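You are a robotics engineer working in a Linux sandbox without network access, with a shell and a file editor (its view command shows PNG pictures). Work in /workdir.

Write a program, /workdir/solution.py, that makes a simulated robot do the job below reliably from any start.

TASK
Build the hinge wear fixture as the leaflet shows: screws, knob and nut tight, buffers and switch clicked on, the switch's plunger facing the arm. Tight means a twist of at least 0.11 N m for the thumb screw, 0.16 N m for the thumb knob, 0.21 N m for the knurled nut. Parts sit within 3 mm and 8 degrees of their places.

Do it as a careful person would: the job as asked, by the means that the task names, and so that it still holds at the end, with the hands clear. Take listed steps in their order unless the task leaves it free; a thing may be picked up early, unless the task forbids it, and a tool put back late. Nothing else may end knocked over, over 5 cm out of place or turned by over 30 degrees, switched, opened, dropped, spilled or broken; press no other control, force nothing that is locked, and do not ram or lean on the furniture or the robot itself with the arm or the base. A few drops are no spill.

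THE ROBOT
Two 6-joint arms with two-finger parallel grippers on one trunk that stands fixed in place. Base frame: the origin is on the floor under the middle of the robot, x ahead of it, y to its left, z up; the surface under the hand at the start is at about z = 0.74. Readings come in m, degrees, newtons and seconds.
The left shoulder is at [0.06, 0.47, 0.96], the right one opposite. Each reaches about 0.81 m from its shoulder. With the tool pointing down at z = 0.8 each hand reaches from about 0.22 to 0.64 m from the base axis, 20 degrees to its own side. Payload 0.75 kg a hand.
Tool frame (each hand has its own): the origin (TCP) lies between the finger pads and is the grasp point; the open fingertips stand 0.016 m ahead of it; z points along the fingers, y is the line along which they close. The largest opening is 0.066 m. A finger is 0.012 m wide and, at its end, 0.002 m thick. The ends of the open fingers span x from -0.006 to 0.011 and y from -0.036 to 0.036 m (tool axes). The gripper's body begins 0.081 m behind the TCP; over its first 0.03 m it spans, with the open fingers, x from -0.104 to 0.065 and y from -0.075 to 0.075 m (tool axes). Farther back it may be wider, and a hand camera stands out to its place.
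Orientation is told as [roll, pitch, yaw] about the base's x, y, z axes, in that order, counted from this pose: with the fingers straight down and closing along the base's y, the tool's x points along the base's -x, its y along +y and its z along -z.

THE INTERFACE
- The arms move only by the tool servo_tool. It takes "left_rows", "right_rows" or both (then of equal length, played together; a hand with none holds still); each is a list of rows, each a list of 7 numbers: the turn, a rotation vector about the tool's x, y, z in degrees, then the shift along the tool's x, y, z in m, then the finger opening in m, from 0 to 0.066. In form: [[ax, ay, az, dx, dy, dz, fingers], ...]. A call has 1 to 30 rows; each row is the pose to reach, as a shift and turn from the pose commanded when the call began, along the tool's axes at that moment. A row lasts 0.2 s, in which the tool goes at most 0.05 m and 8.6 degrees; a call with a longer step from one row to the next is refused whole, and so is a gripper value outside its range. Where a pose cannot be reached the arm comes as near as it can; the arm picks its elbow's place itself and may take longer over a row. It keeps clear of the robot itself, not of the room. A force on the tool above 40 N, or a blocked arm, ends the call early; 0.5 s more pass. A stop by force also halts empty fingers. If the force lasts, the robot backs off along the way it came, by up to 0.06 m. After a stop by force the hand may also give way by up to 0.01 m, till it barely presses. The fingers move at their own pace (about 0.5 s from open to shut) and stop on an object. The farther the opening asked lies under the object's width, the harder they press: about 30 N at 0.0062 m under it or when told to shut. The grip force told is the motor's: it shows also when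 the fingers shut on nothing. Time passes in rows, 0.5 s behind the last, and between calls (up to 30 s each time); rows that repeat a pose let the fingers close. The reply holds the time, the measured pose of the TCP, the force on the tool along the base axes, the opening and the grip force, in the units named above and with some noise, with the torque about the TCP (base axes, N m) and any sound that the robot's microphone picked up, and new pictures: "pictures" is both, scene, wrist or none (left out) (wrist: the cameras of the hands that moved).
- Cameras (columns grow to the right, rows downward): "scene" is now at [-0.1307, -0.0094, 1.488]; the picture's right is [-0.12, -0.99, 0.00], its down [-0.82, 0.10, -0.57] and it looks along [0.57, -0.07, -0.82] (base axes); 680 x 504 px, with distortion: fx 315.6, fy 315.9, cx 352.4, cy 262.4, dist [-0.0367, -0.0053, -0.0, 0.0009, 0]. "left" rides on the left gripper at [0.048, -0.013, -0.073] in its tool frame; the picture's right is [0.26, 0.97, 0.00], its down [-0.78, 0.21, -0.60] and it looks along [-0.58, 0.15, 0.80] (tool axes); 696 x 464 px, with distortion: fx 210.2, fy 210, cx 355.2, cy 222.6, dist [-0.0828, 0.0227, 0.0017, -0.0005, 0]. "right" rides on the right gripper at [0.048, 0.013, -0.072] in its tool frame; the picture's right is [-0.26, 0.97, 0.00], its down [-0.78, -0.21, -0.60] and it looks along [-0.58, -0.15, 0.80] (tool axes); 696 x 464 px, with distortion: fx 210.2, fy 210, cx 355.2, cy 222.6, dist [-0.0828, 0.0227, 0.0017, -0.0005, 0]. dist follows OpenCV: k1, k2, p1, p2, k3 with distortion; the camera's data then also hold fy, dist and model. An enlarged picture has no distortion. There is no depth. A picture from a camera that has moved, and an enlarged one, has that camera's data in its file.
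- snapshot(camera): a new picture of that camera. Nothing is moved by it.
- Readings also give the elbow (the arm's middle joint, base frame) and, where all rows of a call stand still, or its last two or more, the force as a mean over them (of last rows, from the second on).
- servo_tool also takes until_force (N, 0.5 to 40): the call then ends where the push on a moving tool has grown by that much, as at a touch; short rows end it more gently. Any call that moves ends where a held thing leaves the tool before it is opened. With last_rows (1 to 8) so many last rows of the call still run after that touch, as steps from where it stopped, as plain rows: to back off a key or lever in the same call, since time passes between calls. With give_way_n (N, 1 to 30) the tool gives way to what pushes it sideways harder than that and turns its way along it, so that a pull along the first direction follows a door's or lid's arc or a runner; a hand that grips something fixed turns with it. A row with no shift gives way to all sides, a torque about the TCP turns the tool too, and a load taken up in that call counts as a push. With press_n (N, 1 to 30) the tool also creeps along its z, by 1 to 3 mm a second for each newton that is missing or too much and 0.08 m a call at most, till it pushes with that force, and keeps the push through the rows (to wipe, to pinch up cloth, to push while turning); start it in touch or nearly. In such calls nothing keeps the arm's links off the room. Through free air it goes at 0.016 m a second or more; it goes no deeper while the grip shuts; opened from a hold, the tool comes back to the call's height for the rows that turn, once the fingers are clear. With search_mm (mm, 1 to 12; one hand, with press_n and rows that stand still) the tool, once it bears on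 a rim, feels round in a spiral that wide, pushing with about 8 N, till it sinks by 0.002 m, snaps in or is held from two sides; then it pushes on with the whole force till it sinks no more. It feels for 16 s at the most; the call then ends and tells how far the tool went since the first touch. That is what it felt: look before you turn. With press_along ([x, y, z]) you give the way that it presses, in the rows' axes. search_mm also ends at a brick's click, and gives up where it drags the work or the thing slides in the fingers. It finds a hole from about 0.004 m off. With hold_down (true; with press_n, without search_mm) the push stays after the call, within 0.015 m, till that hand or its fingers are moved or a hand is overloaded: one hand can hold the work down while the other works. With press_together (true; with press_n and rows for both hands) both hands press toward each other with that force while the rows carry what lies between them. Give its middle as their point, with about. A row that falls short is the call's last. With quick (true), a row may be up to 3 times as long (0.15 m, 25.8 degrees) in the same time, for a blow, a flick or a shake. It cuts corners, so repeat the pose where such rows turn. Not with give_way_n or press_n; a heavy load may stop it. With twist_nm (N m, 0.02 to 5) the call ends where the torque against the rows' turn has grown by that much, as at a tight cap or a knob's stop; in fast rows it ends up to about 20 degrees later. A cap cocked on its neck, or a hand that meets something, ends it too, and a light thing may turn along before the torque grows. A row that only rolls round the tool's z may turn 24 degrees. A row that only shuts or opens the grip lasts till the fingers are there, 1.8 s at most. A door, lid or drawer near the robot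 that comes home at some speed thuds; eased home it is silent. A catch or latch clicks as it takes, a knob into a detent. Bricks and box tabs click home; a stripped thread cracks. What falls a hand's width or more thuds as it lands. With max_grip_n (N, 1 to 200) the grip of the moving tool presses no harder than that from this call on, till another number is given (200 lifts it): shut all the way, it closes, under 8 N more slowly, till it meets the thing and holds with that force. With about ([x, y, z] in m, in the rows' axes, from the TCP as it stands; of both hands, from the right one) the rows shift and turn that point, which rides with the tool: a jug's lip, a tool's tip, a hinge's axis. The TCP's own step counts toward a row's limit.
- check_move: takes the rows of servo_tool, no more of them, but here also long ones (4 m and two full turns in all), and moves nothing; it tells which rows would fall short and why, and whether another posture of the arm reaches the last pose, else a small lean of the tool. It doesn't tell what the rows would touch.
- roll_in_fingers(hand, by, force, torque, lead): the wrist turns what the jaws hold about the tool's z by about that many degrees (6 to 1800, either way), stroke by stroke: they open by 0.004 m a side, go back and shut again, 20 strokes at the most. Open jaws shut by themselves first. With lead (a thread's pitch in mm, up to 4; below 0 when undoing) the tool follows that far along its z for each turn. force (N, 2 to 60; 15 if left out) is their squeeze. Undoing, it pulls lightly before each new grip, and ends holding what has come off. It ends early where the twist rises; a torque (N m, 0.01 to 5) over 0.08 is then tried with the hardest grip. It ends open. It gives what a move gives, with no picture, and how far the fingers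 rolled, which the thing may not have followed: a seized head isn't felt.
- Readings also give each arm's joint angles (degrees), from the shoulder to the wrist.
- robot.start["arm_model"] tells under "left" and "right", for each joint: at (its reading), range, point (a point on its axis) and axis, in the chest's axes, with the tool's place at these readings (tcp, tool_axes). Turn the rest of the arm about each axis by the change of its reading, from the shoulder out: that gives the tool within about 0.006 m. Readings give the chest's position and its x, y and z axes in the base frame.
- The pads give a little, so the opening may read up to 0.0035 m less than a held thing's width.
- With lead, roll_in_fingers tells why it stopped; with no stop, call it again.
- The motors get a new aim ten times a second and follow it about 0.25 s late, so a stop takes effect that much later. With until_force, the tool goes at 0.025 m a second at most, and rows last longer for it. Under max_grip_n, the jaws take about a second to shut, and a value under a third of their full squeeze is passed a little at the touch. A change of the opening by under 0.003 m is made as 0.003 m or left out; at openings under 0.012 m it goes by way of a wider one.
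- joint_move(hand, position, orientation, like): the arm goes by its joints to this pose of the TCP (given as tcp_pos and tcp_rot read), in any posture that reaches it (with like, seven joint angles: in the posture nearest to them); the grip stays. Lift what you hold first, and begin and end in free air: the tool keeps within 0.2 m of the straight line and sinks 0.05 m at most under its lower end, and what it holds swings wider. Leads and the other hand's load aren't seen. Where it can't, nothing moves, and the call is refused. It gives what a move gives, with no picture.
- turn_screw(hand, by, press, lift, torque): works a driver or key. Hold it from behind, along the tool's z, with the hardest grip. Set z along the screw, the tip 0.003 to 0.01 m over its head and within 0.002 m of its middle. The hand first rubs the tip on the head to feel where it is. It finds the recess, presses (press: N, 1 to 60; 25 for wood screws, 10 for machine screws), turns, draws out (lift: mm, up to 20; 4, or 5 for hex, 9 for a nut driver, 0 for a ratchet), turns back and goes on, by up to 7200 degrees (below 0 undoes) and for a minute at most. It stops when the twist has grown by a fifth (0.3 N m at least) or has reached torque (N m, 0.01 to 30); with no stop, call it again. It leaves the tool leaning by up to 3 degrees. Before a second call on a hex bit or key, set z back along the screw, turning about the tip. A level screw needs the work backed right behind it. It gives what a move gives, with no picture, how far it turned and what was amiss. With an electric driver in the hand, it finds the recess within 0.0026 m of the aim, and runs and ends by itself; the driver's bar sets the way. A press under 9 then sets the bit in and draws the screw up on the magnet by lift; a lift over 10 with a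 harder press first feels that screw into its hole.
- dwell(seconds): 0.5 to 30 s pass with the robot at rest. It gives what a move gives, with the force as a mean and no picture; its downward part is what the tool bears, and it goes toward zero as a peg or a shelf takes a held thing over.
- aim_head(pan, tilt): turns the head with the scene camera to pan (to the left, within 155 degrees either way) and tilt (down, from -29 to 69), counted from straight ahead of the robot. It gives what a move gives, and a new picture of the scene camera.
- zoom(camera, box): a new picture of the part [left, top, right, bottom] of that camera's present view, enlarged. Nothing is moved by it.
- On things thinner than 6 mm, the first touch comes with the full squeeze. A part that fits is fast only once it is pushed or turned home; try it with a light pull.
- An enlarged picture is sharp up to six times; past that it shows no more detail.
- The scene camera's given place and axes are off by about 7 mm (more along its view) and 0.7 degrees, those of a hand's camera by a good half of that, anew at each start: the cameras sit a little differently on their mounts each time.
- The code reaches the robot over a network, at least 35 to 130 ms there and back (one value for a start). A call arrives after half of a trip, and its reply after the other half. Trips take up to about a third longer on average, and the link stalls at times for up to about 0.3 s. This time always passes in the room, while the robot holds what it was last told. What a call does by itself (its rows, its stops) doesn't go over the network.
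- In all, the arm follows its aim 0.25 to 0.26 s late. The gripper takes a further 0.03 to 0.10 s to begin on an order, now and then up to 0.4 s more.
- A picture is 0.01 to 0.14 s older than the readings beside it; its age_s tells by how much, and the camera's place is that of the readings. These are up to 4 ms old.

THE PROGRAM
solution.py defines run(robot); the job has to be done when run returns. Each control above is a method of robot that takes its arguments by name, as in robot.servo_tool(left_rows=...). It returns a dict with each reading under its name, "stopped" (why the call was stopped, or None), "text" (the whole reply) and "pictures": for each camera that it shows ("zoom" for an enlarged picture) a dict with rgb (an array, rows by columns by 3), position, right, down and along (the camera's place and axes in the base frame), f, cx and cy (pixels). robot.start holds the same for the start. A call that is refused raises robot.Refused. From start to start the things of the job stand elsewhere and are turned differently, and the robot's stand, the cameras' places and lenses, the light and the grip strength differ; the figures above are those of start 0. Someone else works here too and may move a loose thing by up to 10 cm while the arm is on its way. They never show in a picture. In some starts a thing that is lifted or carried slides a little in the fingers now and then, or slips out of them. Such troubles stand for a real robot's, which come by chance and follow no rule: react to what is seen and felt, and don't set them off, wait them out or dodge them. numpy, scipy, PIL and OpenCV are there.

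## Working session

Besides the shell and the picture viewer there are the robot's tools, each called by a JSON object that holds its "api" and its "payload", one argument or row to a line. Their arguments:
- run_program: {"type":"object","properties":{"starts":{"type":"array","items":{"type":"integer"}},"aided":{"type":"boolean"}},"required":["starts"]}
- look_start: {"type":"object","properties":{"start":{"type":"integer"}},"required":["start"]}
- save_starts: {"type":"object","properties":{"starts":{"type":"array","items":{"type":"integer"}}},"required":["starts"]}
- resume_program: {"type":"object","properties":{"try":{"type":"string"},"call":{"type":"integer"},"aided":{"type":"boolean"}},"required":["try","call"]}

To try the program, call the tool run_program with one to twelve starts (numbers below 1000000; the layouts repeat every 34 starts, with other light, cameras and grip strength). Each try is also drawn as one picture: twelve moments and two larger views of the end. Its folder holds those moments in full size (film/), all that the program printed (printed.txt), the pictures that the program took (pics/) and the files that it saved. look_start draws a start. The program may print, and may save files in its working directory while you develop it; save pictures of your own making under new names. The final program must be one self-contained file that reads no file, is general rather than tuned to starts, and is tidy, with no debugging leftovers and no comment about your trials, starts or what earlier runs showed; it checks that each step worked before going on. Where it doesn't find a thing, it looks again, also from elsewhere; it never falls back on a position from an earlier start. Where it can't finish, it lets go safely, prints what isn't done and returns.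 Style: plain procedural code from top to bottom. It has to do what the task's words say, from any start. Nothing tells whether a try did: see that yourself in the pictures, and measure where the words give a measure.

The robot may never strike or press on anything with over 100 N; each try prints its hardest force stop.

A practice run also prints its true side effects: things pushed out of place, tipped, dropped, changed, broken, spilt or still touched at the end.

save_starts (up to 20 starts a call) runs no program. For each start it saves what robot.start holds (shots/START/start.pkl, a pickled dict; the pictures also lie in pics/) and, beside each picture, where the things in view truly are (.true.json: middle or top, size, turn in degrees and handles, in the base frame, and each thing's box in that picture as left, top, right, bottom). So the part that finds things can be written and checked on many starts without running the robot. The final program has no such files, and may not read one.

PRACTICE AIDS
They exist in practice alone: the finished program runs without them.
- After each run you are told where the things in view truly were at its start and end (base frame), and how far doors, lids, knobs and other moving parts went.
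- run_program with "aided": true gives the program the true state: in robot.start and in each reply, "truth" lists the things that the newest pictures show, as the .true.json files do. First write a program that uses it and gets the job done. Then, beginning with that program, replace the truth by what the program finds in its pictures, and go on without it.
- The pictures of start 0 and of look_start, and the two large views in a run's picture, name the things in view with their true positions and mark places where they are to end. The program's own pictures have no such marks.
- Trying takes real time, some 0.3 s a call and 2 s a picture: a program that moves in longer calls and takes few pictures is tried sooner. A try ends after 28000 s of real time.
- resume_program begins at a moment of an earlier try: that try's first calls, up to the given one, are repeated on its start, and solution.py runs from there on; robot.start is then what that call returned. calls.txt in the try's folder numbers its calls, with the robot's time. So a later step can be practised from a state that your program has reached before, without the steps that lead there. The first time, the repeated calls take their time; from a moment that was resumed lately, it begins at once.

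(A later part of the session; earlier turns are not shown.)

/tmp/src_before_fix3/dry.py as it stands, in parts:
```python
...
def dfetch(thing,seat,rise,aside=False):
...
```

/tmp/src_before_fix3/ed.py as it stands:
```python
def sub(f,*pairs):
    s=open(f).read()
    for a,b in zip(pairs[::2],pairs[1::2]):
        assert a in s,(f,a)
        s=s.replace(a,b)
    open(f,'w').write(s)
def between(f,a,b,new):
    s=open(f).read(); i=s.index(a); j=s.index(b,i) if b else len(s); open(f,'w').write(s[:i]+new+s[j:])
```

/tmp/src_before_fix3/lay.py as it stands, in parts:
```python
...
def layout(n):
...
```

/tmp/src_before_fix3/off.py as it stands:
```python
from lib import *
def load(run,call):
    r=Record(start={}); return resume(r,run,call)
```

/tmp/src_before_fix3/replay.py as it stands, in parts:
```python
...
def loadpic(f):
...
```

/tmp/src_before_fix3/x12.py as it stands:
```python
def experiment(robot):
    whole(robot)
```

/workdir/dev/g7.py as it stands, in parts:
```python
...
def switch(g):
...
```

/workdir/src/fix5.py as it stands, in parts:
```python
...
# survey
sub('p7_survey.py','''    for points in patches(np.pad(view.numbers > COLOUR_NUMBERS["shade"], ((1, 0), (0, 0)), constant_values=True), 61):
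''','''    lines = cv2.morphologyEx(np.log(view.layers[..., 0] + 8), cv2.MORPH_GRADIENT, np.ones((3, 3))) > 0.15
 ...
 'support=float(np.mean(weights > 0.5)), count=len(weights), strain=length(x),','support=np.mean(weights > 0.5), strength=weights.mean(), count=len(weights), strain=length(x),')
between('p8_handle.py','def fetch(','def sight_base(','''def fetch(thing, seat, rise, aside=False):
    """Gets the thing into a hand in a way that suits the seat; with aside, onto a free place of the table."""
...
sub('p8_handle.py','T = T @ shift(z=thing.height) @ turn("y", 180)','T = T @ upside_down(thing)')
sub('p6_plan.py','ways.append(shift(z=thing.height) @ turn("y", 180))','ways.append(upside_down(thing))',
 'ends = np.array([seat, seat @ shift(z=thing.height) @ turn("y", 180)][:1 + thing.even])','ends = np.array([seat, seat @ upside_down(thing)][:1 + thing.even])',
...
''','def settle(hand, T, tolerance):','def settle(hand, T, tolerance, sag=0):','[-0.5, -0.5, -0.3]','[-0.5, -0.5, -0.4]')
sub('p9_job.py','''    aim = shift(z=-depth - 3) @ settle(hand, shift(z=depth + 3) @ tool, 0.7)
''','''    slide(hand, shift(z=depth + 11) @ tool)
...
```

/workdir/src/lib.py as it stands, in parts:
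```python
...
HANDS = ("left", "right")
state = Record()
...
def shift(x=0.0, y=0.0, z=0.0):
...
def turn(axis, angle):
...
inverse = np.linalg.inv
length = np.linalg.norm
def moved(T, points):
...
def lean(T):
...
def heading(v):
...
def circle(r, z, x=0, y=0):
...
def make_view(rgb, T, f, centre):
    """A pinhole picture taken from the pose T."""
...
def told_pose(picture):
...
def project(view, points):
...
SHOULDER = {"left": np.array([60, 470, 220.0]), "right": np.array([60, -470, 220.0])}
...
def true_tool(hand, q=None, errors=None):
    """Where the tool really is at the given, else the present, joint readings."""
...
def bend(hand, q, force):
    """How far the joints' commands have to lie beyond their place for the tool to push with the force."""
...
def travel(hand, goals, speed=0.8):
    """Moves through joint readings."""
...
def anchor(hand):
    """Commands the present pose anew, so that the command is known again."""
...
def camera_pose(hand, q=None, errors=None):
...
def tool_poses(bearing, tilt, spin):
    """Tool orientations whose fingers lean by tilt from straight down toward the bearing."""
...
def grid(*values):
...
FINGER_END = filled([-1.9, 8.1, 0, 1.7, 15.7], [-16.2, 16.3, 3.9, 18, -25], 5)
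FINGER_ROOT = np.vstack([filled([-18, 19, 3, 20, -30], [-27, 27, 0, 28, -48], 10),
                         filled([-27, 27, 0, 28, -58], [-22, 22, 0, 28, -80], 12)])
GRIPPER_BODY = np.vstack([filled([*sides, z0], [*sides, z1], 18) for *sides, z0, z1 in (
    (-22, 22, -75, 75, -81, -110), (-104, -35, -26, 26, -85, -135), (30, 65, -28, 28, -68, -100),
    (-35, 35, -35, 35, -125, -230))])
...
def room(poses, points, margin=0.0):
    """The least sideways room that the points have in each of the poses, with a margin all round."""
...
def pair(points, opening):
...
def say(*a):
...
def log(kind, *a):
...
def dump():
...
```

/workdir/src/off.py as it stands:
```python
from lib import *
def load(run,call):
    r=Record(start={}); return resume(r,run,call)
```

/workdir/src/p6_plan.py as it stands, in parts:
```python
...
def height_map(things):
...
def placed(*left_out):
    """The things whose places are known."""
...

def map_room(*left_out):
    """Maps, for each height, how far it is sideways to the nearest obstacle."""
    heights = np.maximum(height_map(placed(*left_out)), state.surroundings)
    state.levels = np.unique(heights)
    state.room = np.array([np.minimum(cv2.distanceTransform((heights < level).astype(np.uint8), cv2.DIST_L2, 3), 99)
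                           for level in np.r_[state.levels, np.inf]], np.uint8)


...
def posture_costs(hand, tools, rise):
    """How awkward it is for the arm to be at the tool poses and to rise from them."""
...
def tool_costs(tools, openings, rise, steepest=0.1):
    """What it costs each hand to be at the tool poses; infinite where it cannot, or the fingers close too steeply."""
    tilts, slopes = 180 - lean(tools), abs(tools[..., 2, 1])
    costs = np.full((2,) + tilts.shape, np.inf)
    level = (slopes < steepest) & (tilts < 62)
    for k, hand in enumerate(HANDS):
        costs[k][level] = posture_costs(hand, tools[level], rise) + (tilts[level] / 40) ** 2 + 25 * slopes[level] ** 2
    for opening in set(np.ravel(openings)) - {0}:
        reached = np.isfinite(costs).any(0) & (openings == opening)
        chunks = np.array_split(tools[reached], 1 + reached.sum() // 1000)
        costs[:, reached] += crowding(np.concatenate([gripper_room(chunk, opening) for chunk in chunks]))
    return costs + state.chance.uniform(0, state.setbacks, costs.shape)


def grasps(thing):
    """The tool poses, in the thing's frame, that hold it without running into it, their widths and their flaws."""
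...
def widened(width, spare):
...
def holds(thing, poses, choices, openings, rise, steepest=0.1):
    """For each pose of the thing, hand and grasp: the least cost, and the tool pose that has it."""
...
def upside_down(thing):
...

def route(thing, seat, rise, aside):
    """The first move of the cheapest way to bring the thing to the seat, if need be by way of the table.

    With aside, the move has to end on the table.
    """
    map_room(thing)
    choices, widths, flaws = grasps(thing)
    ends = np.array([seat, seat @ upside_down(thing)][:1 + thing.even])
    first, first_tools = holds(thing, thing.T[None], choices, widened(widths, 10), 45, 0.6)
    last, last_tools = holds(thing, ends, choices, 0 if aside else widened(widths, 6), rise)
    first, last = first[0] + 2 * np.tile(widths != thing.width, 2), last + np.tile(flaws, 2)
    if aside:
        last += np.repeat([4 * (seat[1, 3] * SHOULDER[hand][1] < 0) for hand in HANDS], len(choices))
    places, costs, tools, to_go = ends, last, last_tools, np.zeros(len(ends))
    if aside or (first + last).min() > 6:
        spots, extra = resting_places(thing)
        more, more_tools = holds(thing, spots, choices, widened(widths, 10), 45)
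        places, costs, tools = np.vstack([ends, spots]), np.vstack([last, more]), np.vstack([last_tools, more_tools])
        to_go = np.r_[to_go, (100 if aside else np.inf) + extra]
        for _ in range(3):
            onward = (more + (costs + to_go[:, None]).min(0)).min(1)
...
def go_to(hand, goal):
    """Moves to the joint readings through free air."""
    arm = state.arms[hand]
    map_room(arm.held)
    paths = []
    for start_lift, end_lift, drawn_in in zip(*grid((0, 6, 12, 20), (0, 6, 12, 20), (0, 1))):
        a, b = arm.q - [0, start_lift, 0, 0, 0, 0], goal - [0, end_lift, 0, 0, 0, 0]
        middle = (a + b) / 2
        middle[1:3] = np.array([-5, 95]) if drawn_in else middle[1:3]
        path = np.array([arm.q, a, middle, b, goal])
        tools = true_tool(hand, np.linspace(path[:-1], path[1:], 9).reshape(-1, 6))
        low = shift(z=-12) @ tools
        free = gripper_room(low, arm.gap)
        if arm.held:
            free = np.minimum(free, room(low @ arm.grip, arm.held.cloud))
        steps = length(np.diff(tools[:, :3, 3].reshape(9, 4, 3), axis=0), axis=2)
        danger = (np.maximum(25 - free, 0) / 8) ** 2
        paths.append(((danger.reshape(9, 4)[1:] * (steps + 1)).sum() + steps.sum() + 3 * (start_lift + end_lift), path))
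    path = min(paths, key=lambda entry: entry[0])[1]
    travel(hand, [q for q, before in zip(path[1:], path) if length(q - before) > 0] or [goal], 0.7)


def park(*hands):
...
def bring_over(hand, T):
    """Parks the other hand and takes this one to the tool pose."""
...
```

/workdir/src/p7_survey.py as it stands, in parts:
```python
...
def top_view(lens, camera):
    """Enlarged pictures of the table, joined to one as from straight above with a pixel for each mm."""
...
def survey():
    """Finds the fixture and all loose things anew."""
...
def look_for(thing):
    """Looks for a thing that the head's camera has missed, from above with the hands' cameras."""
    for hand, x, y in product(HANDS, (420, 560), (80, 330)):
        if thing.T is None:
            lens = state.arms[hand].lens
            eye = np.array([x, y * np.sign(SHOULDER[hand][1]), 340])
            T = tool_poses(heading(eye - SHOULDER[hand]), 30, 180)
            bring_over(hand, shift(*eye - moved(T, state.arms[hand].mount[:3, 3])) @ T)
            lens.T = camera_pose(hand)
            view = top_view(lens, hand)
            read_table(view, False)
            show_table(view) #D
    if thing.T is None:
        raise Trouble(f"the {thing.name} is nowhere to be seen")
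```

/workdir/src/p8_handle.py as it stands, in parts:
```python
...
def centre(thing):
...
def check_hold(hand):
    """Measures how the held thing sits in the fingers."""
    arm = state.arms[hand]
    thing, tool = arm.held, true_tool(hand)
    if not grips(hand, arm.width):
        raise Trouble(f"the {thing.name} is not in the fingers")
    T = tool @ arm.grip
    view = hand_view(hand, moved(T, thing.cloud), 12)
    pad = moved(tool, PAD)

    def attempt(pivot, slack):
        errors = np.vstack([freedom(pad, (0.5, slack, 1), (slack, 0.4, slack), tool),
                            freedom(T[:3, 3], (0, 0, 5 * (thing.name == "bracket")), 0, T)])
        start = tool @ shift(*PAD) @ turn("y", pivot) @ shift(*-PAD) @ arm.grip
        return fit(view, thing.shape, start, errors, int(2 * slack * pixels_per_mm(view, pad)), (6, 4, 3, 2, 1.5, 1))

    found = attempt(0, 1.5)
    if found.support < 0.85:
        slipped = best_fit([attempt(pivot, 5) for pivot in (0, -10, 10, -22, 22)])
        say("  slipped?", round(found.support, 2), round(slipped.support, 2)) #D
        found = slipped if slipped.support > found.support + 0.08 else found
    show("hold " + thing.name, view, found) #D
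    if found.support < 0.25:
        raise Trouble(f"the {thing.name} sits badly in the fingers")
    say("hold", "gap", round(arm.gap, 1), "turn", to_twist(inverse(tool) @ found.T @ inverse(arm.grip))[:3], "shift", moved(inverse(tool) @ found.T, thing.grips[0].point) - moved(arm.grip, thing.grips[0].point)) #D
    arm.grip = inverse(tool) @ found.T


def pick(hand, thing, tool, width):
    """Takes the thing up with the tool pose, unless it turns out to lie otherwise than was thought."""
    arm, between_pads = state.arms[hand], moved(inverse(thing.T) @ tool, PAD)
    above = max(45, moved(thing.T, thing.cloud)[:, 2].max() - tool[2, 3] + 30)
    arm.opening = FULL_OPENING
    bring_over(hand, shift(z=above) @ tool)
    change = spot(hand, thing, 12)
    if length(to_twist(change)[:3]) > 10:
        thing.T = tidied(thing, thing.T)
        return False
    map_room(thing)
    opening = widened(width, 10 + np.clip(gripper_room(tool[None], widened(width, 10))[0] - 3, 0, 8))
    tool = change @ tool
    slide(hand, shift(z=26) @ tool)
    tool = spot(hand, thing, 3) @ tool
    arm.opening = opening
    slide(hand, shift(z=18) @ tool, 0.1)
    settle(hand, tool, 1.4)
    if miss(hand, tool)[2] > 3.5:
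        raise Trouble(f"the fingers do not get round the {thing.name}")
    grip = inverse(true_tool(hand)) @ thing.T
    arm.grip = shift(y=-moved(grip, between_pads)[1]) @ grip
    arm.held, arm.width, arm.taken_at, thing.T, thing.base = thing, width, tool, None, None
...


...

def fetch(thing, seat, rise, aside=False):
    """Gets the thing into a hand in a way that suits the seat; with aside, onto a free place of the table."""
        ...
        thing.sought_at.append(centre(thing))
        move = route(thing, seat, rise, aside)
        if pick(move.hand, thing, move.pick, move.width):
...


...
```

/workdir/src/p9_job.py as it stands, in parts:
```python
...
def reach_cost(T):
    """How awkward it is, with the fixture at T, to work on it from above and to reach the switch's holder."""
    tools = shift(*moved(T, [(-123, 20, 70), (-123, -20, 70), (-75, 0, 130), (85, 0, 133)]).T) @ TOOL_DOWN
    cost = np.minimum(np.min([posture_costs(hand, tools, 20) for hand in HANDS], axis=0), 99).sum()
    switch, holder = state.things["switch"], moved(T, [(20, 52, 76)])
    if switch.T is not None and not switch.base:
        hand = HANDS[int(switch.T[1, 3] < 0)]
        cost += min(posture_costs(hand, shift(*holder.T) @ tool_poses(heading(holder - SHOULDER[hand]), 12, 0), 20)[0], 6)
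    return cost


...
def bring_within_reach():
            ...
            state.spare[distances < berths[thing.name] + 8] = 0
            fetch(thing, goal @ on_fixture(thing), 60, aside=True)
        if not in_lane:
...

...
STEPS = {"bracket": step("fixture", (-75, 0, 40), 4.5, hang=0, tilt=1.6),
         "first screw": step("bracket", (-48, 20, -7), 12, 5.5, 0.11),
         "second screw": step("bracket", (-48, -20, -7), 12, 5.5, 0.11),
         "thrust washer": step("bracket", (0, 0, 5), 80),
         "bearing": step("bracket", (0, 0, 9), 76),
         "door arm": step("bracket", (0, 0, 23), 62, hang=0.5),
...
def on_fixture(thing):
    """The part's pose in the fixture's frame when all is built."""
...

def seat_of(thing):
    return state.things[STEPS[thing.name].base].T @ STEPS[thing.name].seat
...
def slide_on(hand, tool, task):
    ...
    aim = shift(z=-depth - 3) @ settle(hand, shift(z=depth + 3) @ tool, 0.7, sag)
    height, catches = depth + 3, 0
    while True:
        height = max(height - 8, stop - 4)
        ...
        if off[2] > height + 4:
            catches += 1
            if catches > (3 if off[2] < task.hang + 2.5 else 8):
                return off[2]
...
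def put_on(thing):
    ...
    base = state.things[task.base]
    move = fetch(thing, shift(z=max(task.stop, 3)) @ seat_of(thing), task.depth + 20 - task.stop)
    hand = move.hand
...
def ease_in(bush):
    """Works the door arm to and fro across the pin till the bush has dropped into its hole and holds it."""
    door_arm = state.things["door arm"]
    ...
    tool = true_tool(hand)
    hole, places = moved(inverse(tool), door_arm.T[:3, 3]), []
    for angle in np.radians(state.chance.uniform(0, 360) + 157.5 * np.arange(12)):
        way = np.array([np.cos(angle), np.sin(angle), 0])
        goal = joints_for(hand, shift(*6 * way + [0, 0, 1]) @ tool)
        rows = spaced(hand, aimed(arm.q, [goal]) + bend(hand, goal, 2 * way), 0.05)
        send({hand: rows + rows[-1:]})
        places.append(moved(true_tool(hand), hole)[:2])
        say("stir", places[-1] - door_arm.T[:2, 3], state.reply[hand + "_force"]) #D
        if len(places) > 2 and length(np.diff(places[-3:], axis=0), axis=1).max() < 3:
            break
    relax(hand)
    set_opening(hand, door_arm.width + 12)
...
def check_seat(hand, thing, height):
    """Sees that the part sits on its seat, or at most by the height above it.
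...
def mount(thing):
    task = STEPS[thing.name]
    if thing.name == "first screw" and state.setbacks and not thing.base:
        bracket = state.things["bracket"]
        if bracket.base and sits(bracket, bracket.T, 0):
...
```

View /tmp/m.png

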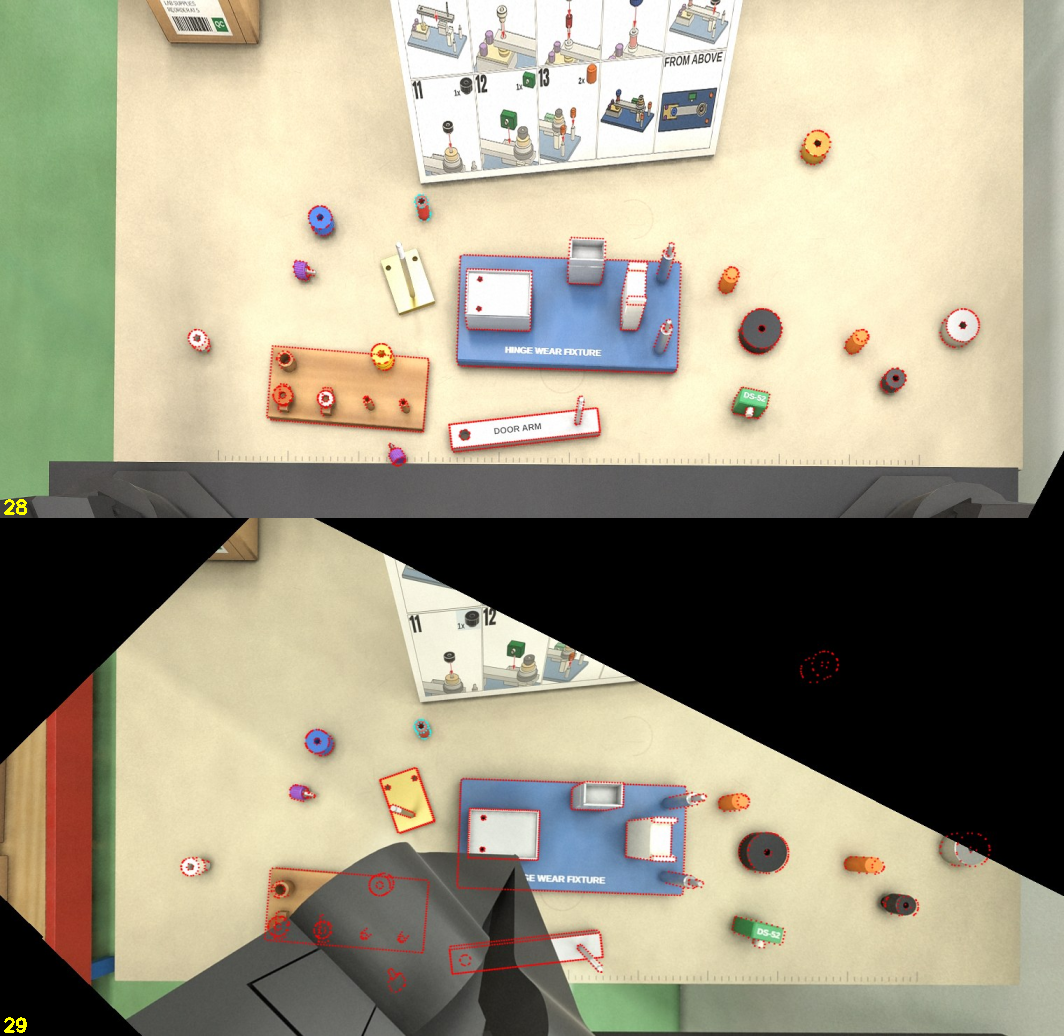

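```bash
cd /workdir/src; cat dry.py; cp -r /workdir/src /workdir/bak/src_037 2>/dev/null; cat > fix6.py <<'E'
from ed import *
sub('p6_plan.py',
'''    travel(hand, [q for q, before in zip(path[1:], path) if length(q - before) > 0] or [goal], 0.7)
''','''    travel(hand, [q for q, before in zip(path[1:], path) if length(q - before) > 0] or [goal], 0.7)
    anchor(hand)
''',
'''def map_room(*left_out):
    """Maps, for each height, how far it is sideways to the nearest obstacle."""
    heights = np.maximum(height_map(placed(*left_out)), state.surroundings)
''','''def map_room(*left_out, obstacles=None):
    """Maps, for each height, how far it is sideways to the nearest obstacle."""
    heights = np.maximum(height_map(obstacles or placed(*left_out)), state.surroundings)
''',
'''    map_room(thing)
    choices, widths, flaws = grasps(thing)
    ends = np.array([seat, seat @ upside_down(thing)][:1 + thing.even])
    first, first_tools = holds(thing, thing.T[None], choices, widened(widths, 10), 45, 0.6)
    last, last_tools = holds(thing, ends, choices, 0 if aside else widened(widths, 6), rise)
''','''    choices, widths, flaws = grasps(thing)
    ends = np.array([seat, seat @ upside_down(thing)][:1 + thing.even])
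    map_room(thing, obstacles=aside and built_before(thing, seat))
    last, last_tools = holds(thing, ends, choices, widened(widths, 6), rise)
    map_room(thing)
    first, first_tools = holds(thing, thing.T[None], choices, widened(widths, 10), 45, 0.6)
''',
'''    for opening in set(np.ravel(openings)) - {0}:''','''    for opening in set(np.ravel(openings)):''')
sub('p7_survey.py',
'''            lens = state.arms[hand].lens
            eye = np.array([x, y * np.sign(SHOULDER[hand][1]), 340])
            T = tool_poses(heading(eye - SHOULDER[hand]), 30, 180)
            bring_over(hand, shift(*eye - moved(T, state.arms[hand].mount[:3, 3])) @ T)
            lens.T = camera_pose(hand)
            view = top_view(lens, hand)
''','''            arm = state.arms[hand]
            tools = tool_poses(*grid(range(-90, 91, 15), (15, 30), range(0, 360, 15)))
            tools[:, :3, 3] = [x, y * np.sign(SHOULDER[hand][1]), 340] - (tools @ arm.mount)[:, :3, 3]
            bring_over(hand, tools[np.argmin(posture_costs(hand, tools, 0) - lean(tools @ arm.mount) / 5)])
            arm.lens.T = camera_pose(hand)
            view = top_view(arm.lens, hand)
''')
sub('p9_job.py',
'''    """How awkward it is, with the fixture at T, to work on it from above and to reach the switch's holder."""''',
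'''    """How awkward it is, with the fixture at T, to work on it from above and to bring the long parts to it."""''',
'''    switch, holder = state.things["switch"], moved(T, [(20, 52, 76)])
    if switch.T is not None and not switch.base:
        hand = HANDS[int(switch.T[1, 3] < 0)]
        cost += min(posture_costs(hand, shift(*holder.T) @ tool_poses(heading(holder - SHOULDER[hand]), 12, 0), 20)[0], 6)
    return cost
''','''    for name, point in (("switch", (20, 52, 76)), ("door arm", (15, 0, 143))):
        thing, point = state.things[name], moved(T, [point])
        if thing.T is not None and not thing.base:
            hand = HANDS[int(centre(thing)[1] < 0)]
            tool = shift(*point.T) @ tool_poses(heading(point - SHOULDER[hand]), 12, 0)
            cost += min(posture_costs(hand, tool, 20)[0], 6)
    return cost
''',
'''            fetch(thing, goal @ on_fixture(thing), 60, aside=True)''',
'''            fetch(thing, goal @ on_fixture(thing), aside=True)''',
'''    move = fetch(thing, shift(z=max(task.stop, 3)) @ seat_of(thing), task.depth + 20 - task.stop)''',
'''    move = fetch(thing, seat_of(thing))''',
'''def seat_of(thing):''','''def built_before(thing, seat):
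    """The fixture and the parts that come before the thing, as they will stand when the thing's seat is there."""
    names = ["fixture", *STEPS]
    return [Record(solids=other.solids, T=seat @ inverse(on_fixture(thing)) @ on_fixture(other))
            for other in map(state.things.get, names[:names.index(thing.name)])]


def seat_of(thing):''',
'''    height, catches = depth + 3, 0
''','''    height, caught_at, catches = depth + 3, depth, 0
''',
'''            catches += 1
''','''            catches, caught_at = 1 + catches * (off[2] > caught_at - 5), min(caught_at, off[2])
''',
'''    hole, places = moved(inverse(tool), door_arm.T[:3, 3]), []
''','''    hole = moved(inverse(tool), door_arm.T[:3, 3]) #D
''',
'''np.arange(12)):''','''np.arange(10)):''',
'''shift(*6 * way + [0, 0, 1]) @ tool)''','''shift(*5 * way + [0, 0, 1]) @ tool)''',
'''bend(hand, goal, 2 * way), 0.05)''','''bend(hand, goal, 2.5 * way), 0.05)''',
'''        places.append(moved(true_tool(hand), hole)[:2])
        say("stir", places[-1] - door_arm.T[:2, 3], state.reply[hand + "_force"]) #D
        if len(places) > 2 and length(np.diff(places[-3:], axis=0), axis=1).max() < 3:
            break
''','''        say("stir", moved(true_tool(hand), hole)[:2] - door_arm.T[:2, 3], state.reply[hand + "_force"]) #D
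''',
'''    """Works the door arm to and fro across the pin till the bush has dropped into its hole and holds it."""''',
'''    """Works the door arm to and fro across the pin, so that the bush drops into its hole."""''',
'''    if thing.name == "first screw" and state.setbacks and not thing.base:
''','''    if state.setbacks and thing.base:
        with suppress(Trouble):
            check_seat(None, thing, task.hang)
        if not thing.base:
            survey()
    if state.setbacks and not thing.base and thing.name == "first screw":
''')
sub('p8_handle.py','def fetch(thing, seat, rise, aside=False):','def fetch(thing, seat, aside=False):','route(thing, seat, rise, aside)','route(thing, seat, aside)')
sub('p6_plan.py','def route(thing, seat, rise, aside):','def route(thing, seat, aside):',
'''    choices, widths, flaws = grasps(thing)
    ends = np.array([seat, seat @ upside_down(thing)][:1 + thing.even])
''','''    task, (choices, widths, flaws) = STEPS[thing.name], grasps(thing)
    ends = shift(z=max(task.stop, 3)) @ np.array([seat, seat @ upside_down(thing)][:1 + thing.even])
''','widened(widths, 6), rise)','widened(widths, 6), task.depth + 20 - task.stop)')
E
python fix6.py; grep -n "route(\|fetch(" *.py | grep -v "^lib\|^fix"
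```

```text
from off import *
import lib
N=[0,1,2,3,4,5,7,8,12,13,17,18]
def dfetch(thing,seat,rise,aside=False):
    for _ in range(7):
        m=route(thing,seat,rise,aside)
        if not m.final: thing.T=m.place
        if m.final or aside: return m
    raise Trouble('loop')
for n in [int(a) for a in sys.argv[1:]] or N:
    load('031',114); t0=time.time()
    for a in state.arms.values(): a.errors*=0
    Ts,state.spare,state.surroundings=pickle.load(open(f'/workdir/dev/lay{n}.pkl','rb')); spare=state.spare.copy()
    for k,t in state.things.items(): t.T,t.base=Ts[k],None
    TEXT.clear()
    try:
        goal=working_place(); F=state.fixture
        print(n,'from',to_twist(F.T)[2:5].round(),round(reach_cost(F.T),1),'to',to_twist(goal)[2:5].round(),round(reach_cost(goal),1))
        if reach_cost(F.T)>=reach_cost(goal)+3:
            distances=lane(goal); berths={name: 55 if name == "switch" else 10 for name in STEPS}
            for t in sorted([t for t in placed() if least_under(t,distances)<berths.get(t.name,0)],key=lambda t:berths[t.name]-t.height):
                state.spare[distances<berths[t.name]+8]=0
                dfetch(t,goal@on_fixture(t),60,True)
            map_room()
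            near=-np.sign(F.T[0,1]); hook,grip=HANDS if near<0 else HANDS[::-1]
            for hand,point in ((grip,(128.1,near*50,44)),(hook,(-103,near*20,39.5))):
                t=pulling_tool(hand,moved(F.T,point),(moved(goal,point)-moved(F.T,point))*[1,1,0],hand==hook); say('route pull',hand,(180-lean(t)).round(),heading(t[:3,2]).round())
            move_fixture(goal); state.spare=spare
        for name,task in STEPS.items():
            t=state.things[name]
            dfetch(t,shift(z=max(task.stop,3))@seat_of(t),task.depth+20-task.stop)
            t.base=state.things[task.base]; t.T=seat_of(t)
    except Trouble as e: say('route TROUBLE',e)
    import re
    out=[]
    first_pull=min([i for i,l in enumerate(TEXT) if 'pull' in l]+[99])
    for n2,l in enumerate(TEXT):
        l=l.split('route ')[1]; l=re.sub(r'grip \[.*?\] costs','',l); l=re.sub(r'\s+',' ',l).replace('tilt ','').replace('.0 ',' ')
        nums=[float(x) for x in re.findall(r'[\d.]+',l.split('[')[-1])] if 'pull' not in l and 'TROUBLE' not in l else [9]
        if ('final' not in l and not (n2<first_pull)) or max(nums)>4: out.append(l)
    print('   ',' | '.join(out),round(time.time()-t0),flush=True)
dry.py:4:def dfetch(thing,seat,rise,aside=False):
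dry.py:6:        m=route(thing,seat,rise,aside)
dry.py:23:                dfetch(t,goal@on_fixture(t),60,True)
dry.py:31:            dfetch(t,shift(z=max(task.stop,3))@seat_of(t),task.depth+20-task.stop)
p6_plan.py:155:def route(thing, seat, aside):
p8_handle.py:218:def fetch(thing, seat, aside=False):
p8_handle.py:223:        move = route(thing, seat, aside)
p9_job.py:124:            fetch(thing, goal @ on_fixture(thing), aside=True)
p9_job.py:222:    move = fetch(thing, seat_of(thing))
x3.py:22:        move = route(th["bracket"], state.fixture.T @ seat, 30)
```

```bash
cd /workdir/src; cat lay.py; ls /workdir/dev/lay* /workdir/shots; python - <<'E'
from ed import *
sub('dry.py','def dfetch(thing,seat,rise,aside=False)','def dfetch(thing,seat,aside=False)','route(thing,seat,rise,aside)','route(thing,seat,aside)','on_fixture(t),60,True','on_fixture(t),True','dfetch(t,shift(z=max(task.stop,3))@seat_of(t),task.depth+20-task.stop)','dfetch(t,seat_of(t))')
E
python build.py x12.py
```

```text
from off import *
def layout(n):
    load('031',114)
    for a in state.arms.values(): a.errors*=0
    Ts,state.spare,state.surroundings=pickle.load(open(f'/workdir/dev/lay{n}.pkl','rb'))
    for k,t in state.things.items(): t.T,t.base=Ts[k],None
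    return state.things
/workdir/dev/lay0.pkl
/workdir/dev/lay1.pkl
/workdir/dev/lay12.pkl
/workdir/dev/lay13.pkl
/workdir/dev/lay17.pkl
/workdir/dev/lay18.pkl
/workdir/dev/lay2.pkl
/workdir/dev/lay3.pkl
/workdir/dev/lay4.pkl
/workdir/dev/lay5.pkl
/workdir/dev/lay7.pkl
/workdir/dev/lay8.pkl

/workdir/shots:
0
1
10
11
12
13
14
15
16
17
18
19
2
3
4
5
6
7
8
9
```

```bash
cd /workdir/src; cat > t.py <<'E'
from off import *
import re
for run in ('037_start6','036_start9','037_start10','037_start11','037_start14','037_start15'):
    call=int(re.search(r'checkpoint prepared (\d+)',open(f'/workdir/runs/{run}/say.txt').read())[1])
    th=load(run,call)
    Ts={k:t.T for k,t in th.items()}
    print(run,[k for k in Ts if Ts[k] is None])
    if Ts['bracket'] is None: Ts['bracket']=shift(470,170,0)@turn('z',195)
    pickle.dump((Ts,state.spare,state.surroundings),open(f'/workdir/dev/lay{run.split("start")[1]}.pkl','wb'))
E
python t.py; export OMP_NUM_THREADS=1; (timeout 570 python dry.py 12 15 0 1 2 3 4 5 6 > /tmp/d1.txt 2>&1 &  timeout 570 python dry.py 7 8 9 10 11 13 14 17 18 > /tmp/d2.txt 2>&1; wait); cat /tmp/d1.txt /tmp/d2.txt
```

```text
037_start6 []
036_start9 []
037_start10 []
037_start11 []
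037_start14 []
037_start15 ['bracket']
12 from [ 80. 575.  71.] 408.0 to [ 90. 400.  60.] 0.0
    door arm right [ 360. -135. 0.] 10 10 [0.06 0.09 8.83] | pull left 0 -90.0 | pull right 30 90.0 | first screw left [386. 520. 9.5] 15 0 [ 1.82 0. 11.16] | second screw left final 30 60 [1.92 4.92 0. ] | thrust washer left final 10 10 [0.06 5.78 0. ] | second buffer right [520. 0. 0.] 20 20 [0.25 0.55 8.55] 12
15 from [-90. 449. -53.] 105.0 to [-90. 400. -30.] 0.4
    pull right 0 -90.0 | pull left 0 -90.0 | TROUBLE there is no way to take the second screw to its place 3
0 from [-90. 505.  -0.] 210.0 to [-90. 430.   0.] 0.1
    door arm left [517.5 286.39 0. ] 20 20 [1.35 0.25 7.67] | pull right 0 -90.0 | pull left 0 -90.0 | bracket left [658. 360. 0.] 30 30 [0.56 0.56 6.38] 11
1 from [-87. 626.  77.] 408.0 to [-90. 400.  30.] 0.0
    door arm left [540. 275. 0.] 0 0 [0.02 0. 8.39] | sleeve left [480. 260. 0.] 0 0 [0. 0. 7.73] | knob left [620. 420. 0.] 0 0 [0.01 0. 7.18] | nut right [ 500. -160. 0.] 20 20 [0.69 0.25 6.78] | silver disc right [ 400. -180. 0.] 0 0 [0. 0. 6.28] | switch right [ 560. -195. 0.] 15 15 [ 0.22 0.14 14.51] | pull right 30 75.0 | pull left 20 -90.0 | second screw left [380. 586. 9.5] 0 0 [ 0.06 0. 11.37] | switch right final 15 15 [0.14 4.23 0. ] 15
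2 from [-95. 589.  49.] 408.0 to [-90. 400.  30.] 0.0
    door arm left [602.5 426.39 0. ] 10 10 [0.23 0.06 7.66] | first screw left [400. 506. 9.5] 10 10 [ 0.19 0.07 12.19] | knob left [500. 440. 0.] 10 10 [0.06 0.06 7.58] | gold disc right [ 400. -180. 0.] 0 0 [0. 0. 6.19] | pull right 20 90.0 | pull left 10 -60.0 | second screw left [400. 506. 9.5] 10 10 [ 0.1 0.07 11.06] | bush left [560. 410.7 12. ] 40 50 [ 1. 1.61 11.27] | switch right final 15 15 [1.31 4.23 0. ] 15
3 from [-90. 505. -50.] 204.1 to [-90. 410. -50.] 0.0
    door arm left [525. 480. 0.] 10 10 [0.21 0.06 8.93] | first buffer right [ 320. -240. 0.] 0 0 [0. 0. 6.89] | pull right 0 -90.0 | pull left 10 -90.0 9
4 from [ 90. 560.  63.] 402.0 to [ 90. 400.  60.] 0.0
    door arm left [597.5 406.39 0. ] 10 10 [ 0.1 0.06 11.24] | nut left [540. 260. 0.] 15 15 [0.14 0.14 7.5 ] | gold disc right [ 360. -140. 0.] 0 0 [0. 0. 9.63] | switch left [637.5 344.33 0. ] 10 10 [0.06 0.06 7.54] | pull left 0 -90.0 | pull right 30 90.0 | bracket left [598. 200. 0.] 30 30 [0.59 0.56 6.45] | second screw left final 30 60 [0.56 4.92 0. ] | thrust washer left final 10 10 [0.06 5.78 0. ] | second buffer right [520. 0. 0.] 20 20 [0.25 0.55 8.7 ] 14
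5 from [-90. 505.  -0.] 210.0 to [-90. 430.   0.] 0.0
    door arm left [622.5 346.39 0. ] 0 0 [0. 0. 8.38] | black disc right [ 400. -220. 0.] 0 0 [0. 0. 6.19] | pull right 0 -90.0 | pull left 0 -90.0 | first screw left [587. 312.12 9.5 ] 15 0 [ 1.87 0. 11.51] | second screw right [ 327. -232.12 9.5 ] 0 0 [ 0.03 0. 11.69] 11
6 from [-90. 556.  -6.] 310.1 to [-90. 440. -10.] 0.0
    door arm left [562.5 426.39 0. ] 20 20 [0.25 0.25 8.55] | second buffer right [ 460. -200. 0.] 0 0 [0. 0. 6.79] | knob left [620. 380. 0.] 30 30 [1. 0.56 7.97] | pull right 0 -90.0 | pull left 10 -75.0 | first screw left [560. 106. 9.5] 10 10 [ 0.09 0.28 11.48] 11
7 from [102. 571.  50.] 408.0 to [ 90. 410.  50.] 0.0
    door arm left [693.61 477.5 0. ] 0 0 [ 0. 0. 11.69] | black disc right [ 360. -160. 0.] 0 0 [0. 0. 8.15] | gold disc left [340. 260. 0.] 10 10 [0.07 0.06 7.17] | pull left 0 -90.0 | pull right 30 75.0 | second screw left [560. 346. 9.5] 40 50 [ 5. 1.57 14.15] | second screw left final 30 60 [0.56 4.77 0. ] | thrust washer left final 15 15 [0.14 5.84 0. ] | second buffer right [540. 0. 0.] 30 30 [0.56 0.59 9. ] 13
8 from [ 93. 622.  51.] 408.0 to [ 90. 410.  50.] 0.0
    door arm right [ 462.5 -373.61 0. ] 30 30 [1.7 0.56 8.42] | bearing left [ 360. -140. 0.] 30 30 [0.56 0.56 7.99] | switch right [ 480. -265. 0.] 0 0 [ 0. 0. 11.4] | pull left 10 -90.0 | pull right 30 60.0 | second screw left final 30 60 [0.56 4.77 0. ] | thrust washer left final 15 15 [0.14 5.84 0. ] | second buffer right [540. 0. 0.] 30 30 [0.56 0.59 8.55] 12
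9 from [-90. 505. -54.] 199.4 to [-90. 410. -50.] 0.0
    door arm left [600. 445. 0.] 30 30 [1.14 0.56 8.97] | sleeve left [500. 140. 0.] 0 0 [0. 0. 8.01] | pull right 0 -90.0 | pull left 10 -90.0 | TROUBLE there is no way to take the bush to its place 6
10 from [-91. 555. -17.] 408.0 to [-90. 410. -10.] 0.0
    door arm left [645. 500. 0.] 0 0 [0. 0. 8.56] | switch right [ 560. -255. 0.] 10 10 [0.06 0.06 7.28] | pull right 0 -90.0 | pull left 20 -90.0 | first screw left [580. 166. 9.5] 30 15 [ 2.56 0.14 10.84] | second screw left [560. 374. 9.5] 0 0 [ 0.05 0. 11.23] 12
11 from [-91. 559.  -8.] 408.0 to [-90. 440. -10.] 0.0
    door arm left [613.61 417.5 0. ] 30 30 [1.09 0.56 8.3 ] | bearing left [560. 200. 0.] 0 0 [0. 0. 6.78] | switch right [ 397.5 -355.67 0. ] 0 0 [ 0. 0. 10.42] | pull right 0 -90.0 | pull left 10 -60.0 | first screw left [520. 526. 9.5] 0 0 [ 0.03 0. 11.02] | second screw left [366. 600. 9.5] 0 0 [ 0.03 0. 11.14] 13
13 from [-90. 605. -50.] 408.0 to [-90. 450. -20.] 0.0
    door arm left [613.61 397.5 0. ] 15 15 [0.68 0.16 9.6 ] | bush left [580. 240. 0.] 0 0 [0. 0. 7.18] | switch right [ 482.5 -344.33 0. ] 0 0 [0. 0. 9.31] | pull right 0 -90.0 | pull left 30 -75.0 | first screw left [540. 506. 9.5] 15 0 [ 1.82 0. 11.51] 12
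14 from [ 91. 509.  72.] 303.0 to [ 90. 400.  60.] 0.0
    door arm left [662.5 426.39 0. ] 10 10 [ 0.09 0.06 11.37] | second buffer left [520. 280. 0.] 0 0 [0. 0. 7.85] | switch left [480. 345. 0.] 20 20 [0.25 0.25 7.52] | pull left 0 -90.0 | pull right 20 90.0 | second screw left [433. 247.88 9.5 ] 10 10 [ 0.06 0.06 14.12] | second screw left final 30 60 [0.56 4.92 0. ] | thrust washer left final 15 15 [0.14 5.84 0. ] 12
17 from [-90. 505.  50.] 106.0 to [-90. 400.  30.] 0.0
    door arm left [502.5 426.39 0. ] 10 10 [0.64 0.06 7.68] | bearing left [440. 260. 0.] 0 0 [0. 0. 6.6] | switch right [ 397.5 -215.67 0. ] 0 0 [ 0. 0. 14.62] | pull right 0 -90.0 | pull left 0 -90.0 | second screw left [560. 226. 9.5] 20 20 [ 0.58 0.3 11.3 ] | switch right final 15 15 [0.14 4.23 0. ] 12
18 from [-78. 562.  57.] 210.0 to [-90. 400.  30.] 0.0
    door arm left [582.5 306.39 0. ] 0 0 [0. 0. 7.85] | nut right [ 420. -160. 0.] 0 0 [0. 0. 6.42] | switch left [562.5 475.67 0. ] 40 40 [1.11 1.04 9.8 ] | pull right 20 90.0 | pull left 0 -90.0 | second screw left [467.88 513. 9.5 ] 0 0 [ 4. 0. 11.01] 12
```

```bash
cd /workdir/src; cat > t.py <<'E'
from lay import *
for n,name in ((15,'second screw'),(9,'bush')):
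    th=layout(n); t=th[name]; print(n,name,centre(t),lean(t.T),heading(t.T[:3,2]))
    print([(o.name,centre(o)[:2].round()) for o in placed(t) if length(centre(o)-centre(t))<150])
    map_room(t); choices,widths,flaws=grasps(t)
    first,tools=holds(t,t.T[None],choices,widened(widths,10),45,0.6)
    print(np.isfinite(first).sum(),first.min())
    T=(t.T@turn('z',np.arange(0,360,15))[:,None]@choices).reshape(-1,4,4); T=T[(180-lean(T)<62)&(abs(T[:,2,1])<0.6)]
    for h in HANDS:
        k=np.isfinite(posture_costs(h,T,45)); print(h,len(T),k.sum())
        if k.any():
            w=t.width+10
            R=np.array([room(T[k], pair(FINGER_END, w)), room(T[k], pair(FINGER_ROOT, w), 2),room(T[k], GRIPPER_BODY, 7)]).T
            o=np.argsort(-R.min(1))[:4]; print(R[o],180-lean(T[k][o]))
E
python t.py; python - <<'E'
import json,glob
for n in (15,9):
    for f in glob.glob(f'/workdir/shots/{n}/pics/*scene.true.json'):
        d=json.load(open(f)); d=d if isinstance(d,list) else d.get('things',d)
        for t in d:
            if any(k in t['name'] for k in ('screw','bush','table','bench')): print(n,{k:v for k,v in t.items() if k in('name','centre','tilt','yaw','size')})
E
```

```text
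15 second screw [228.52 193.26  10.  ] 89.99923142816435 -151.30794144232684
[('rack', array([322., 261.])), ('bearing', array([360., 209.])), ('top washer', array([299., 288.]))]
0 inf
left 262 193
[[ 0. -2. 17.]
 [ 0. -2.  8.]
 [ 0. -2.  2.]
 [ 0. -2.  7.]] [41.41 42.27 24.81 24.81]
right 262 33
[[ 0. -2. -7.]
 [ 0. -2. -7.]
 [ 0. -2. -7.]
 [ 0. -2. -7.]] [56.17 48.44 41.41 35.53]
9 bush [702.59 -84.78   9.3 ] 5.318091634094412e-19 12.292920553132456
[('second buffer', array([612., -89.]))]
0 inf
left 720 0
right 720 0
15 {'name': 'flanged bush', 'centre': [0.387, 0.47, 0.749], 'size': [0.024, 0.024, 0.019], 'yaw': 94.0, 'tilt': 0}
15 {'name': 'thumb screw', 'centre': [0.489, 0.322, 0.749], 'size': [0.019, 0.019, 0.028], 'yaw': -98.0, 'tilt': 90}
15 {'name': 'thumb screw', 'centre': [0.233, 0.195, 0.749], 'size': [0.019, 0.019, 0.028], 'yaw': 30.0, 'tilt': 90}
9 {'name': 'flanged bush', 'centre': [0.491, 0.28, 0.749], 'size': [0.024, 0.024, 0.019], 'yaw': 8.0, 'tilt': 0}
9 {'name': 'thumb screw', 'centre': [0.32, 0.29, 0.749], 'size': [0.019, 0.019, 0.028], 'yaw': 174.0, 'tilt': 90}
9 {'name': 'thumb screw', 'centre': [0.319, 0.417, 0.749], 'size': [0.019, 0.019, 0.028], 'yaw': -147.0, 'tilt': 90}
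```

```bash
cd /workdir; python - <<'E'
import cv2,numpy as np
a=cv2.imread('shots/15/pics/000_scene.png'); b=cv2.imread('shots/9/pics/000_scene.png')
cv2.imwrite('/tmp/m.png',np.hstack([a,b]))
E
```

```text
(no output)
```

View /tmp/m.png

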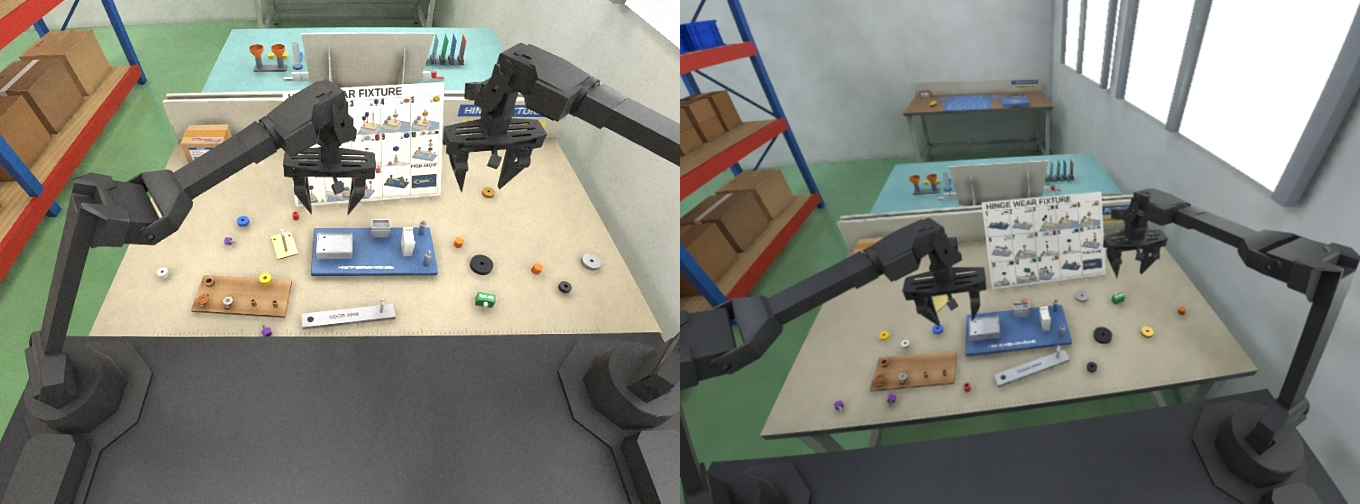

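```bash
cd /workdir/src; ls ../runs/037_start15/pics | grep png | sed -n '45,75p' | tr '\n' ' '; cat > t.py <<'E'
from tv import *
import json
d='/workdir/runs/037_start15/pics/'
ims=[]
for f in sorted(glob.glob(d+'*.png')):
    n=int(os.path.basename(f).split('_')[0])
    p=replay.loadpic(f); T=told_pose(p)
    if T[2,3]>500 and ims: continue
    v=make_view(p['rgb'],T,p['f'],(p['cx'],p['cy']))
    line=np.c_[np.full(40,175),np.linspace(-400,400,40),np.full(40,97)]
    u=project(v,line); k=(u>0).all(1)&(u<v.rgb.shape[1::-1]).all(1)&(moved(inverse(T),line)[:,2]>0)
    if k.sum()>3 and 'zoom' in f:
        im=v.rgb.copy()
        for a in u[k]: cv2.circle(im,tuple(int(x) for x in a),3,(255,0,0),-1)
        print(n,T[:3,3].round()); ims.append(cv2.resize(im,(440,300)))
ims=(ims+[ims[0]*0]*6)[:6]
cv2.imwrite('/tmp/m.png',np.vstack([np.hstack(ims[:3]),np.hstack(ims[3:])])[...,::-1])
E
python t.py
```

```text
092_zoom.png 096_zoom.png 098_zoom.png 128_scene.png 129_zoom.png 130_zoom.png 131_zoom.png 132_zoom.png 133_zoom.png 134_zoom.png 135_zoom.png 136_zoom.png 140_zoom.png 141_zoom.png 142_zoom.png 143_zoom.png 144_zoom.png 145_zoom.png 146_zoom.png 147_zoom.png 151_zoom.png 153_zoom.png 165_zoom.png 168_zoom.png 169_zoom.png 170_zoom.png 187_zoom.png 188_zoom.png 192_zoom.png 193_zoom.png 196_zoom.png 10 [-130.   -0.  749.]
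26 [457. 194. 343.]
46 [225.  14. 343.]
57 [107.  31. 228.]
59 [ 200. -104.  341.]
72 [ 68. -36. 170.]
75 [ 417. -301.  344.]
77 [346.  20. 412.]
143 [414.  78. 348.]
144 [414.  78. 348.]
145 [414.  78. 348.]
146 [414.  78. 348.]
147 [414.  78. 348.]
265 [484. 159. 122.]
266 [484. 159. 122.]
280 [480. 161. 114.]
```

View /tmp/m.png

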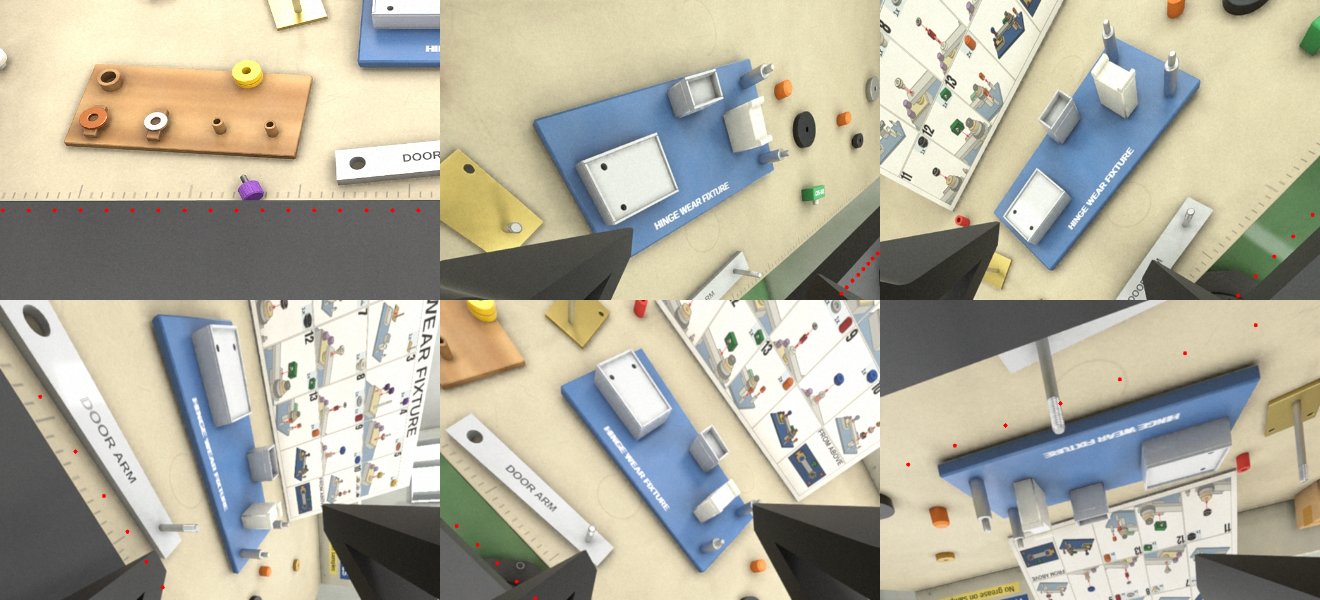

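```bash
cd /workdir/src; cat > t.py <<'E'
from tv import *
d='/workdir/runs/037_start15/pics/'
V=[]
for n in (10,26,46,57,59,72,75,77):
    p=replay.loadpic(d+f'{n:03d}_zoom.png'); V.append(make_view(p['rgb'],told_pose(p),p['f'],(p['cx'],p['cy'])))
res=[]
for x in range(160,230,2):
  for z in range(20,130,2):
    s=[]
    for v in V:
        L=np.log(v.layers[...,0]+10); vals=[]
        for dx in (-4,4):
            line=np.c_[np.full(80,x+dx),np.linspace(-400,400,80),np.full(80,z)]
            u=project(v,line); vals.append((u,(u>0).all(1)&(u<np.array(v.rgb.shape[1::-1])-1).all(1)&(moved(inverse(v.T),line)[:,2]>0)))
        k=vals[0][1]&vals[1][1]
        a,b=(L[u[k,1].astype(int),u[k,0].astype(int)] for u,_ in vals)
        s.append(np.mean(b-a) if k.sum()>3 else 0)
    res.append((sum(s),x,z,np.round(s,2)))
for r in sorted(res,key=lambda r:-r[0])[:6]: print(r)
E
python t.py
```

```text
(np.float32(2.9572854), 204, 62, array([0.74, 0.  , 0.39, 0.62, 0.49, 0.04, 0.68, 0.  ], dtype=float32))
(np.float32(2.7444532), 204, 64, array([ 0.59,  0.01,  0.4 ,  0.6 ,  0.5 ,  0.03,  0.62, -0.01], dtype=float32))
(np.float32(2.7357411), 204, 60, array([ 0.73,  0.01,  0.4 ,  0.5 ,  0.49, -0.01,  0.62,  0.  ], dtype=float32))
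(np.float32(2.7020724), 210, 46, array([ 0.72,  0.91,  0.01,  0.21,  0.21,  0.62,  0.03, -0.  ], dtype=float32))
(np.float32(2.6601062), 202, 64, array([ 0.73,  0.02,  0.57,  0.52,  0.36,  0.04,  0.44, -0.02], dtype=float32))
(np.float32(2.6236606), 210, 48, array([ 0.74,  0.83,  0.01,  0.36,  0.21,  0.45,  0.02, -0.01], dtype=float32))
```

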